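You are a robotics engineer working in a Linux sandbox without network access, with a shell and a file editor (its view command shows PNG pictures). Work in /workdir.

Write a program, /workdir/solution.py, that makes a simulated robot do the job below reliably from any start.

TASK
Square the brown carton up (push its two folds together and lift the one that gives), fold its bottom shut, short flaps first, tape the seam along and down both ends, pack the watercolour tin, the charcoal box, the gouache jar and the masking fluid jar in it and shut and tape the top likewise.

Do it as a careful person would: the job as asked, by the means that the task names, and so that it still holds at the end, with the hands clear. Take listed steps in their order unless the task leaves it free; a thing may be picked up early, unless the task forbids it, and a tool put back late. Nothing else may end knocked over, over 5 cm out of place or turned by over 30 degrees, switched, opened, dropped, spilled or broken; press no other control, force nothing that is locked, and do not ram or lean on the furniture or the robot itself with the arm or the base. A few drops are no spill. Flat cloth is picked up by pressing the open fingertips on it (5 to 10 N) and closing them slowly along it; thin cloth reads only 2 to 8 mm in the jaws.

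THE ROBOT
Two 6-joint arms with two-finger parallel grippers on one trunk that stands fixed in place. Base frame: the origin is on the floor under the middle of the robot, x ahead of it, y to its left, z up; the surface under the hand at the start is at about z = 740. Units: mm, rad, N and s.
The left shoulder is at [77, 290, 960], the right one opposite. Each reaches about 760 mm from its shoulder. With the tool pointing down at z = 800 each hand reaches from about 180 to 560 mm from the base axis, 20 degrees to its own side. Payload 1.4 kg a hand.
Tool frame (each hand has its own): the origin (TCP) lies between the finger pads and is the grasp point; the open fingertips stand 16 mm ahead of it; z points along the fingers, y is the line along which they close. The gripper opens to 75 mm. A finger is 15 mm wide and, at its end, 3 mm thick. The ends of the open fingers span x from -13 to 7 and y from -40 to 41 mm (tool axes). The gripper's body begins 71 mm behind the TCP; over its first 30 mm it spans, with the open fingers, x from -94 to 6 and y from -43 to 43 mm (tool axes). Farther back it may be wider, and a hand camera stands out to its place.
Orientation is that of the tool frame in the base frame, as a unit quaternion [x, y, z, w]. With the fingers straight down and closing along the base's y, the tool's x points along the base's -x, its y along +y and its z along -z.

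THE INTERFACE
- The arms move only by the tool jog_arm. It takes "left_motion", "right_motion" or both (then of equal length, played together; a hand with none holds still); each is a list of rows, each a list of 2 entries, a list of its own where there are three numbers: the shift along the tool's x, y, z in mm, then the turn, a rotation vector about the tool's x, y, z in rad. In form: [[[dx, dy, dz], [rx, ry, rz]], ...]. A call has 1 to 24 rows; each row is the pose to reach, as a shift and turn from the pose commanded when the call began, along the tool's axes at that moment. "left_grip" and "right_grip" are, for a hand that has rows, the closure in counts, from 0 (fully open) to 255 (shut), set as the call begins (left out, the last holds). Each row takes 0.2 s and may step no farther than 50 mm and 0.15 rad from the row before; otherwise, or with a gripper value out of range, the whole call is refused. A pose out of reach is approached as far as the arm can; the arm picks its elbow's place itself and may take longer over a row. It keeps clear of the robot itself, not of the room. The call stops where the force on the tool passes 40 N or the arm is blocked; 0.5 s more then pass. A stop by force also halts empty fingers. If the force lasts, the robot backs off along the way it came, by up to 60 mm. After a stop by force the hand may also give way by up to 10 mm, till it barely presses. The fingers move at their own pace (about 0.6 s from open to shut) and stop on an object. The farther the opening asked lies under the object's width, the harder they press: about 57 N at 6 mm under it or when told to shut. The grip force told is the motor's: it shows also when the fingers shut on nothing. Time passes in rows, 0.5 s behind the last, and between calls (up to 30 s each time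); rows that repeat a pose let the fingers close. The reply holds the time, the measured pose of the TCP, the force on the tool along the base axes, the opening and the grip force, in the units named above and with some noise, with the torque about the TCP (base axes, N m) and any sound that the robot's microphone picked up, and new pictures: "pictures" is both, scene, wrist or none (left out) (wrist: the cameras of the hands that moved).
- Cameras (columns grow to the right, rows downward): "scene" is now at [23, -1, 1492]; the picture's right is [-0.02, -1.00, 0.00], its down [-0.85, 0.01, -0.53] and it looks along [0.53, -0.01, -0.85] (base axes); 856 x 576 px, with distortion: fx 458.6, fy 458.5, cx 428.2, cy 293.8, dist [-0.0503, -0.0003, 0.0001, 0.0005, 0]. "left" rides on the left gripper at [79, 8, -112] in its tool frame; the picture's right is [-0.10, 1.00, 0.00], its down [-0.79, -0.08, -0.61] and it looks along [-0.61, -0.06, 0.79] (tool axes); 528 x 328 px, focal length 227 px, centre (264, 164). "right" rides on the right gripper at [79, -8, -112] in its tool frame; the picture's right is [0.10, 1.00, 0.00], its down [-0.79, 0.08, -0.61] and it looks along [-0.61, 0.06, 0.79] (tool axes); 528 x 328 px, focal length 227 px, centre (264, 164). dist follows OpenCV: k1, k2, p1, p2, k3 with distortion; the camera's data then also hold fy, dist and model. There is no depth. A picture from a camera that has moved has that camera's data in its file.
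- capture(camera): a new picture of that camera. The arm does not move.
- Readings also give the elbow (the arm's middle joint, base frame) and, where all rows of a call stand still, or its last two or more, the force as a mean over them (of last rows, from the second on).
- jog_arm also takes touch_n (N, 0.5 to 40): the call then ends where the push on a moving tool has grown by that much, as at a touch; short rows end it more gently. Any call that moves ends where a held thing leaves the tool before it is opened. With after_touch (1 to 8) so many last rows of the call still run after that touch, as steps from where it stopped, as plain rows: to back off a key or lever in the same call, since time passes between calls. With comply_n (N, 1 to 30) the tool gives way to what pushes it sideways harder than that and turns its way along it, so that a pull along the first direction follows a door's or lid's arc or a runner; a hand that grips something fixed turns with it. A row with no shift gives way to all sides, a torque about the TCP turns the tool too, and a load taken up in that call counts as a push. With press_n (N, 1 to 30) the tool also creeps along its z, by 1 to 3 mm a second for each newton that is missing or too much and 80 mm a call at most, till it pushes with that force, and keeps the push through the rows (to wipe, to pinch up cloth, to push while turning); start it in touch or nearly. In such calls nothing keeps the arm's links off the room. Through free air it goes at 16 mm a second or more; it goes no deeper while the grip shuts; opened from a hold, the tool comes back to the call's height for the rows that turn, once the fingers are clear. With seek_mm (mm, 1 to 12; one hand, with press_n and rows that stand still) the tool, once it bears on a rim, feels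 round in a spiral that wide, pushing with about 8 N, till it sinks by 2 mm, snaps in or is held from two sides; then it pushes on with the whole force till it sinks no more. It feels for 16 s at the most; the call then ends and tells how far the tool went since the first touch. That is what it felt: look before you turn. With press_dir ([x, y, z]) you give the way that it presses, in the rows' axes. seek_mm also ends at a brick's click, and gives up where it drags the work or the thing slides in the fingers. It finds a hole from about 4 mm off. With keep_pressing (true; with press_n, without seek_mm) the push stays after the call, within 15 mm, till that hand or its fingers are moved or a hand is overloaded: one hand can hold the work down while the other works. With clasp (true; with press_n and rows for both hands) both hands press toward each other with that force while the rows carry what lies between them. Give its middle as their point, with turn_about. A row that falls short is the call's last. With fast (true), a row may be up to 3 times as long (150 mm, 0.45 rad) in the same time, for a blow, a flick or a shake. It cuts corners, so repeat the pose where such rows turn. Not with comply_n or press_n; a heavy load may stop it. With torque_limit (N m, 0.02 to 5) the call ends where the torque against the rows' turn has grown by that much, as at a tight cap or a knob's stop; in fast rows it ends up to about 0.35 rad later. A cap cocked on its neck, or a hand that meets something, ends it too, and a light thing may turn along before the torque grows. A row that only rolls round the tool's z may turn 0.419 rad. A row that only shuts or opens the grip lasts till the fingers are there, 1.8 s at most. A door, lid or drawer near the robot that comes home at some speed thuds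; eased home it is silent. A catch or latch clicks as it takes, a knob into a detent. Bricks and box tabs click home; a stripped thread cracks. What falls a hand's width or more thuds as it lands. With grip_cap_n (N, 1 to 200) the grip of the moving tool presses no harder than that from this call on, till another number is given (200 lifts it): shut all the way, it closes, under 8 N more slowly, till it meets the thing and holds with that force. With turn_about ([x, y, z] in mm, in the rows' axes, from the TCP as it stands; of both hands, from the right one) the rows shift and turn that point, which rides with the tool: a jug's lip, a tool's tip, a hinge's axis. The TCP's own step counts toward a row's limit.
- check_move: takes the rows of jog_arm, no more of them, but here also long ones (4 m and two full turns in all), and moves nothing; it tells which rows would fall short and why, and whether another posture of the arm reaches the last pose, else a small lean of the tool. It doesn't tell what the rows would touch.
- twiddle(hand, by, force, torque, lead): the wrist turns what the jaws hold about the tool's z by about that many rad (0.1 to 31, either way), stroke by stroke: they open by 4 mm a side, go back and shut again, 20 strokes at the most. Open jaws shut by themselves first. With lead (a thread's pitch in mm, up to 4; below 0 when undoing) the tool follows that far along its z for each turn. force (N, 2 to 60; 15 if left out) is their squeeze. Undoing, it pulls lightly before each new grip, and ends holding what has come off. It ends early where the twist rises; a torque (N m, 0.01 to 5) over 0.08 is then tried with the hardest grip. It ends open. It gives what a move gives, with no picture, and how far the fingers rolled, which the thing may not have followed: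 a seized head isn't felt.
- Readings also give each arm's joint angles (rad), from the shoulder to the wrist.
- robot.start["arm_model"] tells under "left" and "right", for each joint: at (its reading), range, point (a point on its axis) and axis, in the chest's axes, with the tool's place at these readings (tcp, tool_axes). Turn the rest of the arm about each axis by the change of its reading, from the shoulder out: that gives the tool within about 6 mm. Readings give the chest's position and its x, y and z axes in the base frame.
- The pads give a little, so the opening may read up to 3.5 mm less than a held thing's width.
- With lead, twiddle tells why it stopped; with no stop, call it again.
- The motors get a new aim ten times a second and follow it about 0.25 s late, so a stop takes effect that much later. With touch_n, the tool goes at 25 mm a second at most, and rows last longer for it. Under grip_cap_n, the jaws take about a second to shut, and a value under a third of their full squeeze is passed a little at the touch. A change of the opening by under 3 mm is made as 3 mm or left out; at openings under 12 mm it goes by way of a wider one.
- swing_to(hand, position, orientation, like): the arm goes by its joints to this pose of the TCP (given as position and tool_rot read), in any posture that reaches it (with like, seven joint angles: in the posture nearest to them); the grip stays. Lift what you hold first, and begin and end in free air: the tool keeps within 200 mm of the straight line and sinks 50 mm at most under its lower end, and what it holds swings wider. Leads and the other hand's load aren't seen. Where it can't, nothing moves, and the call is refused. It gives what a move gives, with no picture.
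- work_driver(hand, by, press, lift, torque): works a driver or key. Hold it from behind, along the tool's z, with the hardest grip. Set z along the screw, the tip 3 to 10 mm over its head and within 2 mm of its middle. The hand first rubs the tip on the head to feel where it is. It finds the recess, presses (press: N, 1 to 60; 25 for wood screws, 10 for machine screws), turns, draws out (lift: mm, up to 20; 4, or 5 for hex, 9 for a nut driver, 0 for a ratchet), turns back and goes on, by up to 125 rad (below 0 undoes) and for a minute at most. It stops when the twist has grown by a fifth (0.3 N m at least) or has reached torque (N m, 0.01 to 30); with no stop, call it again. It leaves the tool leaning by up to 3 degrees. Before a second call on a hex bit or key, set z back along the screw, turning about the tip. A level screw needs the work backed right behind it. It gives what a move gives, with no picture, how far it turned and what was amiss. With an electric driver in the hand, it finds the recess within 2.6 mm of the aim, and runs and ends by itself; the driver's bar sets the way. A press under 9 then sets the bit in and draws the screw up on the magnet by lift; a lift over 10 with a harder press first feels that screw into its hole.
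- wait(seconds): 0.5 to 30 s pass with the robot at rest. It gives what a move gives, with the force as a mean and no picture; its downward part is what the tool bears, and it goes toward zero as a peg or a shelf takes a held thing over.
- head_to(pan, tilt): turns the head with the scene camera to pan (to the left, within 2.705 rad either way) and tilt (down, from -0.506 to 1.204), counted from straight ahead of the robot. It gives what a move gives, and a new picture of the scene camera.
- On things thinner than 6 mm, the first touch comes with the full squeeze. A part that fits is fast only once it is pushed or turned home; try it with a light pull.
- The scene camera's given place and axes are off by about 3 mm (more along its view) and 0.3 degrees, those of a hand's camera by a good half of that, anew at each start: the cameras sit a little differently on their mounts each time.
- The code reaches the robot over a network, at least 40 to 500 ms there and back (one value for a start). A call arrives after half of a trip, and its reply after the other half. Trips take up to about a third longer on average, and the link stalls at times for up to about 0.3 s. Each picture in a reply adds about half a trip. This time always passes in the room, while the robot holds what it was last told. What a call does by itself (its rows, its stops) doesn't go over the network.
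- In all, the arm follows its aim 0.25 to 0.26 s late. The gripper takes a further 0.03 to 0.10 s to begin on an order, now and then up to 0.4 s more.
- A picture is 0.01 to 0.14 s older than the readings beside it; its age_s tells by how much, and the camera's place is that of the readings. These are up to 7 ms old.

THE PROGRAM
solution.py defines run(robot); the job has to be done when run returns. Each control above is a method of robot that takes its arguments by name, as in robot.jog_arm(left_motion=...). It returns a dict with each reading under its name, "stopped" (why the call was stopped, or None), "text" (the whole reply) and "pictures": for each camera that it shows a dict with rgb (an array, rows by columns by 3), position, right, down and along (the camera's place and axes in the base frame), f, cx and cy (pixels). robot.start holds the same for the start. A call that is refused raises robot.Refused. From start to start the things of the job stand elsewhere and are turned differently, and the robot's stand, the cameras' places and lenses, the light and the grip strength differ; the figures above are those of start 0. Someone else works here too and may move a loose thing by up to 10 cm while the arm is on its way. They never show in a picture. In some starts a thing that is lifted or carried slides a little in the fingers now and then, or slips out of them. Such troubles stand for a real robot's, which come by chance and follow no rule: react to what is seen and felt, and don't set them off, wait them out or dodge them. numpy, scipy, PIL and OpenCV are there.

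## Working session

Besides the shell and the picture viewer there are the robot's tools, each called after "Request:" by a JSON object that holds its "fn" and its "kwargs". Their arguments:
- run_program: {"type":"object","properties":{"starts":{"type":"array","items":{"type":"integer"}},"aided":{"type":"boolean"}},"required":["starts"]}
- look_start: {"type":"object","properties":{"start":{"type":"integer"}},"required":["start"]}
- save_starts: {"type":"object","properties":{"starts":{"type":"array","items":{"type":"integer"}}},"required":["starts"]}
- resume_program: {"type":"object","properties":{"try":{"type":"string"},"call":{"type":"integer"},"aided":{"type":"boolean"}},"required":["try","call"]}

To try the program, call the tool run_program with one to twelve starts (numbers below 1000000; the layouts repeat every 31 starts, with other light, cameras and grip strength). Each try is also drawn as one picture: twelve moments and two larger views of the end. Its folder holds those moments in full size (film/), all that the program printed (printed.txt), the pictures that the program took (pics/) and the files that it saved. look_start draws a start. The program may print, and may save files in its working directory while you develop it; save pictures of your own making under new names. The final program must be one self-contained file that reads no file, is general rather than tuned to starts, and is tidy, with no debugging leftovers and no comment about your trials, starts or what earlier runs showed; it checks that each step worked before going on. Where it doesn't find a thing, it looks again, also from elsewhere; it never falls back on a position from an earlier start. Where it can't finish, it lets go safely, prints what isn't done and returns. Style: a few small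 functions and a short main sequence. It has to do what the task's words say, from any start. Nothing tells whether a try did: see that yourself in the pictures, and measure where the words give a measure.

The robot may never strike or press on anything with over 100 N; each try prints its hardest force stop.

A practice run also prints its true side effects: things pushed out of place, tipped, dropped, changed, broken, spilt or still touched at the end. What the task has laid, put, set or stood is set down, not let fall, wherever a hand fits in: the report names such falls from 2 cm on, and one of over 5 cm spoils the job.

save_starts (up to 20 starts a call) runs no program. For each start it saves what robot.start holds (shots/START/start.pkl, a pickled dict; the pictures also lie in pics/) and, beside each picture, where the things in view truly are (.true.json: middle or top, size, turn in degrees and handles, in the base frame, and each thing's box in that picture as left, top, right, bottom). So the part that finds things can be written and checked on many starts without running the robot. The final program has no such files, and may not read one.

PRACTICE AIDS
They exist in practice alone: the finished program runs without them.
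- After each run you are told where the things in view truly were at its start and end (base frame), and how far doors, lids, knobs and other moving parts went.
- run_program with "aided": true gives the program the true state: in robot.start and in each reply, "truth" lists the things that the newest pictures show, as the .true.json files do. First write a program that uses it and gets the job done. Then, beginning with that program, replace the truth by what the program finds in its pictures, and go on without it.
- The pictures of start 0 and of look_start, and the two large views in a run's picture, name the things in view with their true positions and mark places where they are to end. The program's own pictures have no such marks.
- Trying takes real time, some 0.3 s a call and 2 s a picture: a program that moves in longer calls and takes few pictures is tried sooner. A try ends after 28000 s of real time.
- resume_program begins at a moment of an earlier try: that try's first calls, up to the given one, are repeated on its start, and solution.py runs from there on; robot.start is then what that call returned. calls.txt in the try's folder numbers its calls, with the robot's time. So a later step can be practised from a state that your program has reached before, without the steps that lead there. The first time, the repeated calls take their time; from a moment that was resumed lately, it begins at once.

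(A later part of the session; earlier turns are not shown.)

```bash
cd /workdir; ls; ls x; wc -l src/*
```

```text
dev
mk.sh
pics
runs
shots
solution.py
src
start0
x
a.png
all.py
all2.py
b1.py
cal.pkl
core.py
dry.py
dry2.py
dry3.py
dryall.sh
e1.py
e2.py
e3.py
e4.py
e5.py
e6.py
e7.py
e8.py
ed.py
f1.py
f2.py
lay.pkl
lay.py
lay2.py
lg.py
t1.py
t10.py
t11.py
t12.py
t13.py
t14.py
t15.py
t16.py
t17.py
t18.py
t19.py
t2.py
t20.py
t21.py
t22.py
t23.py
t24.py
t25.py
t26.py
t27.py
t28.py
t29.py
t3.py
t30.py
t31.py
t32.py
t33.py
t34.py
t35.py
t36.py
t37.py
t38.py
t39.py
t4.py
t5.py
t6.py
t7.py
t8.py
t9.py
v1.py
v2.py
v3.py
x1.py
x2.py
x3.py
x4.py
  148 src/a_math.py
  178 src/b_arm.py
  160 src/c_rig.py
  189 src/d_view.py
  151 src/e_things.py
  178 src/f_find.py
  288 src/g_items.py
  117 src/h_square.py
  107 src/i_turn.py
  136 src/j_flaps.py
  162 src/k_tape.py
   70 src/l_pack.py
   85 src/y_main.py
  157 src/z_dev.py
 2126 total
```

```bash
cd /workdir; cat src/a_math.py src/b_arm.py src/c_rig.py
```

```text
import contextlib
import itertools

import cv2
import numpy as np
from scipy.spatial.transform import Rotation

TABLE = 740.0
X, Y, UP = np.eye(3)


class Trouble(Exception):
    """A step did not go as it should."""


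# ---------------------------------------------------------------- poses (4 x 4, mm)

def unit(v):
    return np.asarray(v, float) / np.linalg.norm(v)


def shift(x=0.0, y=0.0, z=0.0):
    T = np.eye(4)
    T[:3, 3] = x, y, z
    return T


def spin(axis, angle):
    """Turn about a coordinate axis, in rad; an array of angles gives an array of poses."""
    c, s = np.cos(angle), np.sin(angle)
    i, j = (axis + 1) % 3, (axis + 2) % 3
    T = np.zeros(np.shape(angle) + (4, 4))
    T[..., axis, axis] = T[..., 3, 3] = 1
    T[..., i, i] = T[..., j, j] = c
    T[..., j, i], T[..., i, j] = s, -s
    return T


def Rx(degrees):
    return spin(0, np.radians(degrees))


def Ry(degrees):
    return spin(1, np.radians(degrees))


def Rz(degrees):
    return spin(2, np.radians(degrees))


def sin(degrees):
    return np.sin(np.radians(degrees))


def cos(degrees):
    return np.cos(np.radians(degrees))


def turn(vector):
    T = np.eye(4)
    T[:3, :3] = Rotation.from_rotvec(vector).as_matrix()
    return T


def turn_of(T):
    return Rotation.from_matrix(T[:3, :3]).as_rotvec()


def pointing(z, x=None, y=None):
    """Orientation with the given z axis, and its x (or y) axis as near as can be to the given one."""
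    z = unit(z)
    x = np.cross(y, z) if x is None else np.asarray(x, float)
    x = unit(x - z * (x @ z))
    T = np.eye(4)
    T[:3, :3] = np.column_stack([x, np.cross(z, x), z])
    return T


def heading(azimuth, pitch):
    """Direction with this azimuth, pitched down."""
    return np.array([cos(pitch) * cos(azimuth), cos(pitch) * sin(azimuth), -sin(pitch)])


def lean(ahead, left, x=-X):
    """Orientation that points down, and by these angles ahead and to the left."""
    return pointing([sin(ahead) / cos(ahead), sin(left) / cos(left), -1], x=x)


def fingertip(frame, point, orientation, contact=(0, 0, 16)):
    """The tool's pose that puts a point of the fingers at a point of a frame."""
    return frame @ shift(*point) @ orientation @ shift(*np.negative(contact))


def at(T, points):
    return np.asarray(points, float) @ T[:3, :3].T + T[:3, 3]


def inv(T):
    return np.linalg.inv(T)


def up(T, height):
    return shift(z=height) @ T


def blend(A, B, s):
    T = A @ turn(s * turn_of(inv(A) @ B))
    T[:3, 3] = A[:3, 3] + s * (B[:3, 3] - A[:3, 3])
    return T


def apart(A, B):
    """Distance (mm) and angle (rad) between two poses."""
    return np.linalg.norm(A[:3, 3] - B[:3, 3]), np.linalg.norm(turn_of(inv(A) @ B))


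def near(A, B, distance, angle):
    return max(np.divide(apart(A, B), (distance, angle))) < 1


def spot(x, y, yaw=0.0):
    """A frame on the table."""
    return shift(x, y, TABLE) @ Rz(yaw)


def yaw_of(T):
    return np.degrees(np.arctan2(T[1, 0], T[0, 0]))


def wrap(angle, period=360):
    return (angle + period / 2) % period - period / 2


class Box:
    """A block given by a frame and its extent along that frame's axes."""

    def __init__(self, frame, xs, ys, zs):
        self.frame, self.span = frame, np.sort([xs, ys, zs]).astype(float)

    def corners(self):
        return at(self.frame, list(itertools.product(*self.span)))

    def distance(self, points):
        local = (points - self.frame[:3, 3]) @ self.frame[:3, :3]
        out = np.maximum(self.span[:, 0] - local, local - self.span[:, 1])
        return np.linalg.norm(np.maximum(out, 0), axis=-1) + np.minimum(out.max(-1), 0)


# ---------------------------------------------------------------- the arms

LIMITS = np.array([[-2.583, 3.019], [-1.535, 2.059], [0.3, 3.054], [-1.535, 1.535], [0.035, 3.106], [-2.059, 2.059]])
STRAIGHT = np.arctan2(60, 245)
STIFFNESS = np.array([80, 80, 80, 10, 10, 10.0])
FRICTION = np.array([5, 20, 14, 11, 9, 10]) * 1e-3
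TIP = np.array([0, 0, 14.0])
ASIDE = np.array([-1.05, 0.15, 1.55, 1.2, 1.571, 0.0])


def links(side, q):
    """Frames of the six joints and of the tool. side is +1 for the left arm, -1 for the right."""
    q = np.moveaxis(np.asarray(q, float), -1, 0)
    steps = [shift(60, 300 * side, 960) @ spin(2, -side * q[0]), shift(20) @ spin(1, q[1]),
             shift(z=264) @ spin(1, q[2] - np.pi / 2), shift(245, 0, 60) @ spin(1, q[3]),
             shift(74) @ spin(2, side * (q[4] - np.pi / 2)), spin(0, -side * q[5]), Ry(90) @ shift(44, 0, 166.3)]
    return list(itertools.accumulate(steps, np.matmul))


def joints(side, T):
    """Joint angles for a tool pose. Where the arm is too short, its elbow bends backward by 0.01 rad for each mm."""
    wrist = at(T, [-44, 0, -166.3]) - [60, 300 * side, 960]
    yaw = np.arctan2(wrist[1], wrist[0])
    M = spin(2, -yaw) @ T @ Ry(-90)
    swing, pitch = np.arcsin(np.clip(M[1, 0], -1, 1)), np.arctan2(-M[2, 0], M[0, 0])
    N = spin(2, -swing) @ spin(1, -pitch) @ M
    r, h = np.hypot(*wrist[:2]) - 20 - 74 * np.cos(pitch), wrist[2] + 74 * np.sin(pitch)
    fore = np.hypot(245, 60)
    c = (r * r + h * h - 264 ** 2 - fore ** 2) / (2 * 264 * fore)
    bend = np.arccos(max(c, -1)) if c < 1 else (264 + fore - np.hypot(r, h)) / 100
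    q1 = np.arctan2(r, h) - np.arctan2(fore * np.sin(bend), 264 + fore * np.cos(bend))
    q2 = bend + STRAIGHT
    return np.array([-side * yaw, q1, q2, pitch - q1 - q2 + np.pi / 2, np.pi / 2 + side * swing,
                     -side * np.arctan2(N[2, 1], N[1, 1])])


def torques(side, q, force, point):
    """Joint torques (N m) that go with a force at a point given in the tool's frame."""
    frames = links(side, q)
    axes = [-side * UP, Y, Y, Y, side * UP, -side * X]
    where = at(frames[-1], point)
    return np.array([F[:3, :3] @ a @ np.cross(where - F[:3, 3], force) for F, a in zip(frames, axes)]) / 1000


class Arm:
    """One arm: maps true poses to commands, allowing for its calibration, friction and softness."""

    def __init__(self, name):
        self.name, self.side = name, 1 if name == "left" else -1
        self.offset, self.base = np.zeros(6), np.eye(4)
        self.camera, self.table_colours = None, []
        self.held, self.grasp, self.barred = None, np.eye(4), []

    def read(self, reply):
        self.q = np.delete(reply[self.name + "_joint angles"], 2)
        self.width, self.squeeze = reply[self.name + "_width"], reply[self.name + "_grip_force"]

    def anchor(self):
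        """Take the measured pose as the commanded one, as the robot does after a stop."""
        self.command = links(self.side, self.q)[-1]

    def rest(self):
        """Give up the goal and the push, and go on from where the hand is."""
        self.want, self.goal, self.point = self.q, self.pose, TIP
        self.sense, self.bias, self.push = np.zeros(6), np.zeros(6), np.zeros(3)

    def frames(self, q):
        return [self.base @ F for F in links(self.side, q + self.offset)]

    @property
    def pose(self):
        return self.frames(self.q)[-1]

    def solve(self, T):
        return joints(self.side, inv(self.base) @ T) - self.offset

    def slack(self, T):
        """How far a pose keeps from the joints' limits (rad) and from full stretch (dm); negative if out of reach."""
        q = self.solve(T)
        bend, above = q[2] + self.offset[2] - STRAIGHT, q - LIMITS[:, 0]
        above[2] = 0.02 + (5.16 * (1 - np.cos(bend / 2)) if bend > 0 else bend)
        return min(above.min(), (LIMITS[:, 1] - q).min())

    def eased(self, T):
        """The pose, turned about the fingertips as little as it takes to bring it within reach."""
        axes = [unit(axis) for axis in itertools.product((-1, 0, 1), repeat=3) if any(axis)]
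        for _ in range(8):
            if self.slack(T) > 0.03:
                break
            T = max((T @ shift(*TIP) @ turn(0.05 * axis) @ shift(*-TIP) for axis in axes), key=self.slack)
        return T

    def aim(self, T):
        """The pose to command next so that the tool gets to T, pushing as told."""
        if self.slack(T) < -0.06:
            raise Trouble(f"the {self.name} hand can't reach {T[:3, 3].round()}")
        q = self.solve(T)
        self.sense = np.clip(self.sense + (q - self.want) / 0.003, -1, 1)
        self.bias = self.bias * np.exp(-np.abs(q - self.want) / 0.15)
        self.want, self.goal = q, T
        torque = torques(self.side, q, self.push, self.point)
        if self.held:
            torque += torques(self.side, q, self.held.weight * UP, at(inv(self.grasp), self.held.middle))
        q = q + self.bias + FRICTION * self.sense + torque / STIFFNESS
        q = np.clip(q, LIMITS[:, 0] + 0.004, LIMITS[:, 1] - 0.004)
        return links(self.side, q)[-1]

    def correct(self):
        error = self.want - self.q
        large = np.abs(error) > np.array([2, 2, 2, 4, 4, 6]) * 1e-3
        self.sense = np.where(large, np.sign(error), self.sense)
        self.bias = self.bias + error * large

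    def balls(self, q):
        """Centres and radii of balls that cover the arm, the hand and its load."""
        w, s = self.width / 2, self.side
        finger = [(-3, w + 3, 8, 10), (-9, w + 6, -12, 16), (-18, w + 9, -36, 24), (-18, w + 6, -64, 26),
                  (-64, w + 6, -68, 28), (-72, 22, -80, 24)]
        hand = finger + [(x, -y, z, r) for x, y, z, r in finger]
        hand += [(*at(inv(self.grasp), ball[:3]), ball[3]) for ball in (self.held.bulk if self.held else [])]
        hand += [(-44, 0, -115, 35), (-44, 0, -165, 35), (10, 0, -108, 16), (45, 0, -114, 16), (90, 8 * s, -120, 23)]
        parts = {1: [(0, 0, z, 45) for z in (0, 70, 140, 200, 264)],
                 2: [(x, 0, 60, 42) for x in (30, 90, 145, 195, 245)],
                 3: [(74, 0, 66, 42), (20, 0, 50, 36)], 6: hand}
        frames = self.frames(q)
        centres = [np.array(b)[:, :3] @ np.swapaxes(frames[i][..., :3, :3], -1, -2) + frames[i][..., None, :3, 3]
                   for i, b in parts.items()]
        return np.concatenate(centres, -2), np.concatenate([np.array(b)[:, 3] for b in parts.values()])

    def clearance(self, q, boxes, other=None, other_q=None):
        """Least distance from the boxes and from the other arm, for each of the postures."""
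        centres, radii = self.balls(q)
        gaps = [(box.distance(centres[..., 3:, :]) - radii[3:]).min(-1) for box in boxes]
        if other:
            theirs, sizes = other.balls(other.q if other_q is None else other_q)
            between = np.linalg.norm(centres[..., :, None, :] - theirs[..., None, :, :], axis=-1)
            gaps.append((between - radii[:, None] - sizes).min((-1, -2)))
        return np.min(gaps, 0)


def line(postures, step=0.05):
    """Closely spaced postures along straight lines through the given ones."""
    legs = [np.linspace(a, b, 2 + int(np.abs((b - a) * [1.5, 1.5, 1.5, 1, 1, 0.6]).max() / step))[1:]
            for a, b in zip(postures, postures[1:])]
    return np.vstack([postures[0], *legs])


def plan(arm, goal, boxes, other, margin=22):
    """A way in joint space that keeps clear of the boxes and the other arm."""
    start = arm.want
    ends = arm.clearance(np.array([start, goal]), boxes, other)

    def free(way):
        q = line(way)
        need = np.minimum(margin, np.minimum(ends[0] - 2 + 25 * np.linalg.norm(q - start, axis=1),
                                             ends[1] - 2 + 25 * np.linalg.norm(q - goal, axis=1)))
        return all((arm.clearance(q[k], boxes, other) >= need[k]).all() for k in (np.s_[2::5], np.s_[:]))

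    def retreats(q):
        T = arm.frames(q)[-1]
        poses = [up(T @ shift(z=-back), rise) for back, rise in ((0, 30), (0, 60), (60, 0), (40, 80), (0, 140))]
        return [[]] + [[arm.solve(P)] for P in poses if arm.slack(P) > 0]

    def cost(way):
        highest = max(arm.frames(q)[-1][2, 3] for q in way) if arm.held else 0
        return np.linalg.norm(np.diff(way, axis=0), axis=1).sum() + highest / 60

    random = np.random.default_rng(0)
    middles = [[]] + [[np.clip(start + (goal - start) * random.random() + random.normal(0, spread, 6),
                               LIMITS[:, 0] + 0.1, LIMITS[:, 1] - 0.1)] for spread in np.linspace(0.1, 0.7, 60)]
    ways = [[start, *a, *m, *b, goal] for a in retreats(start) if free([start, *a, *a[:1], start])
            for b in retreats(goal) if free([goal, *b, *b[:1], goal]) for m in middles]
    for way in sorted(ways, key=cost):
        if free(way):
            return line(way)
    raise Trouble(f"no free way for the {arm.name} hand")


# ---------------------------------------------------------------- moving

def spaced(ways, step, angle):
    """Fill in poses so that no hand's step is longer than given, and shorter where the arm is nearly stretched;
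    all ways end up equally long."""
    def steps(arm, A, B):
        return max(*np.divide(apart(A, B), (step, angle)), abs(arm.solve(A)[2] - arm.solve(B)[2]) * 150 / step)

    count = max(map(len, ways.values()))
    ways = {arm: way + way[-1:] * (count - len(way)) for arm, way in ways.items()}
    rows = {arm: [] for arm in ways}
    for i in range(count - 1):
        parts = max(1, int(np.ceil(max(steps(arm, *way[i:i + 2]) for arm, way in ways.items()) - 1e-6)))
        for arm, way in ways.items():
            rows[arm] += [blend(way[i], way[i + 1], (j + 1) / parts) for j in range(parts)]
    return rows


class Rig:
    """The robot with its two arms, and what is known of the room."""

    def __init__(self, robot):
        self.robot, self.heard = robot, []
        self.left, self.right = self.arms = Arm("left"), Arm("right")
        self.fixed = [Box(np.eye(4), (-100, 1500), (-1500, 1500), (0, TABLE)),
                      Box(np.eye(4), (-200, 160), (-215, 215), (0, 885)),
                      Box(np.eye(4), (-100, -10), (-70, 70), (0, 1600)),
                      *(Box(np.eye(4), (0, 115), (235 * side, 365 * side), (0, 1000)) for side in (1, -1))]
        self.things, self.head, self.table_colours = the_things(), np.eye(4), []
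        self.front = self.left_edge = self.back = self.work = None
        self.known, self.homes = set(), {}
        for arm in self.arms:
            arm.read(robot.start)
            arm.anchor()
            arm.rest()
            arm.camera = inv(arm.pose) @ camera_of(robot.start["pictures"][arm.name])

    @property
    def carton(self):
        return self.things["carton"]

    @property
    def gun(self):
        return self.things["tape gun"]

    def both(self, value):
        """A value for each arm, given as a function of its side."""
        return {arm: value(arm.side) for arm in self.arms}

    def other(self, arm):
        return self.right if arm is self.left else self.left

    def boxes(self, but=()):
        return self.fixed + [box for name in sorted(self.known - set(but)) for box in self.things[name].boxes()]

    def call(self, control, **arguments):
        try:
            reply = getattr(self.robot, control)(**arguments)
        except self.robot.Refused as refusal:
            raise Trouble(f"a call was refused: {refusal}") from None
        self.heard += [sound.strip() for sound in (reply.get("heard") or "").split(",") if sound]
        if "left_width" in reply:
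            for arm in self.arms:
                arm.read(reply)
        return reply

    def look(self, arm=None):
        """A view from a hand's camera, or from the head's."""
        name = arm.name if arm else "scene"
        picture = self.call("capture", camera=name)["pictures"][name]
        camera = arm.pose @ arm.camera if arm else camera_of(picture) @ self.head
        table = patch(range(380, 600, 10), range(-650, 130, 10), TABLE)
        bare = np.min([box.distance(table) for box in self.boxes()[1:]], 0) > 25
        return View(picture, camera, self.arms, table[bare], (arm or self).table_colours)

    def send(self, commands, grips=None, cap=200):
        options = {}
        rows = spaced({arm: [arm.command] + way for arm, way in commands.items()}, 49, 0.148)
        for arm, width in (grips or {}).items():
            options.update({arm.name + "_grip": round(255 * (1 - width / 75)), "grip_cap_n": cap})
        for first in range(0, max(map(len, rows.values())), 24):
            for arm, way in rows.items():
                steps = [inv(arm.command) @ T for T in way[first:first + 24]]
                options[arm.name + "_motion"] = [[T[:3, 3].tolist(), turn_of(T).tolist()] for T in steps]
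                arm.command = way[first:first + 24][-1]
            reply = self.call("jog_arm", **options)
            why = reply["stopped"] or next((key for key in reply if "out of reach" in key or "short" in key), None)
            if why:
                for arm in rows:
                    arm.anchor()
                if "blocked" in why and all(near(arm.pose, arm.goal, 16, 0.1) for arm in rows):
                    return
                for arm in rows:
                    arm.barred += [arm.goal] * ("left the tool" not in why)
                raise Trouble(f"a move ended early: {why}")

    def move(self, ways, push=None, step=25, angle=0.09, hold=1, settle=0, **options):
        """Straight lines through the poses (one, or a list) of each arm, while its push goes over to the given one."""
        ways = spaced({arm: [arm.goal] + (way if isinstance(way, list) else [way]) for arm, way in ways.items()},
                      step, angle)
        changes = {arm: (push or {}).get(arm, arm.push) - arm.push for arm in ways}
        count = max(max(len(ways[arm]), int(np.linalg.norm(changes[arm]) / 4)) for arm in ways)
        commands = {arm: [] for arm in ways}
        for arm, way in ways.items():
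            for T in way + way[-1:] * (count - len(way)):
                arm.push = arm.push + changes[arm] / count
                commands[arm].append(arm.aim(T))
        self.send({arm: way + way[-1:] * hold for arm, way in commands.items()}, **options)
        for _ in range(settle):
            for arm in ways:
                arm.correct()
            self.send({arm: [arm.aim(arm.goal)] * 2 for arm in ways})

    def relax(self, ways, **options):
        """Move on, and stop pushing."""
        self.move(ways, dict.fromkeys(ways, np.zeros(3)), **options)

    def grip(self, widths, cap=200):
        """Open or shut the fingers; they press no harder than the cap (N)."""
        self.move({arm: arm.goal for arm in widths}, hold=3 if cap == 200 else 6, grips=widths, cap=cap)

    def travel(self, goals, grips=None, **options):
        """Go through free air to a pose or a posture for each arm, round whatever is in the way."""
        postures = {}
        for arm, goal in goals.items():
            if goal.ndim == 2 and arm.slack(goal) < -0.06:
                raise Trouble(f"the {arm.name} hand can't reach {goal[:3, 3].round()}")
            postures[arm] = arm.solve(goal) if goal.ndim == 2 else goal
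            arm.push, arm.width = np.zeros(3), max(arm.width, (grips or {}).get(arm, 0))
        if len(goals) == 2:
            ways = {arm: plan(arm, q, self.boxes(), None) for arm, q in postures.items()}
            count = max(map(len, ways.values()))
            ways = {arm: way[np.linspace(0, len(way) - 1, count).round().astype(int)] for arm, way in ways.items()}
            gaps = self.left.clearance(ways[self.left], [], self.right, ways[self.right])
            if gaps.min() >= min(22, gaps[0] - 2, gaps[-1] - 2):
                return self.follow(ways, grips=grips, **options)
        for arm in sorted(goals, key=lambda a: -a.clearance(postures[a], [], self.other(a))):
            grip = {arm: grips[arm]} if arm in (grips or {}) else None
            self.follow({arm: plan(arm, postures[arm], self.boxes(), self.other(arm))}, grips=grip, **options)

    def stand_aside(self):
        if any(np.abs(arm.want - ASIDE).max() > 0.05 for arm in self.arms):
            self.travel({arm: ASIDE for arm in self.arms})

    def confirm(self, arm):
        """Tell the robot outright which pose is commanded, since rows only count from there."""
        self.call("swing_to", hand=arm.name, position=arm.command[:3, 3].tolist(),
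                  orientation=Rotation.from_matrix(arm.command[:3, :3]).as_quat().tolist(),
                  like=np.insert(arm.q, 2, 0).tolist())

    def follow(self, ways, **options):
        """Go through closely spaced postures; with a thing in the hand, at half the pace."""
        poses = {arm: arm.frames(way)[-1] for arm, way in ways.items()}
        pace = np.array([46, 0.14]) / (1 + any(arm.held for arm in ways))
        count, kept = max(map(len, ways.values())), [0]
        for i in range(1, count - 1):
            if not all(near(way[kept[-1]], way[i + 1], *0.95 * pace) for way in poses.values()):
                kept.append(i)
        self.move({arm: list(way[kept[1:] + [-1]]) for arm, way in poses.items()}, None, *pace, **options)
```

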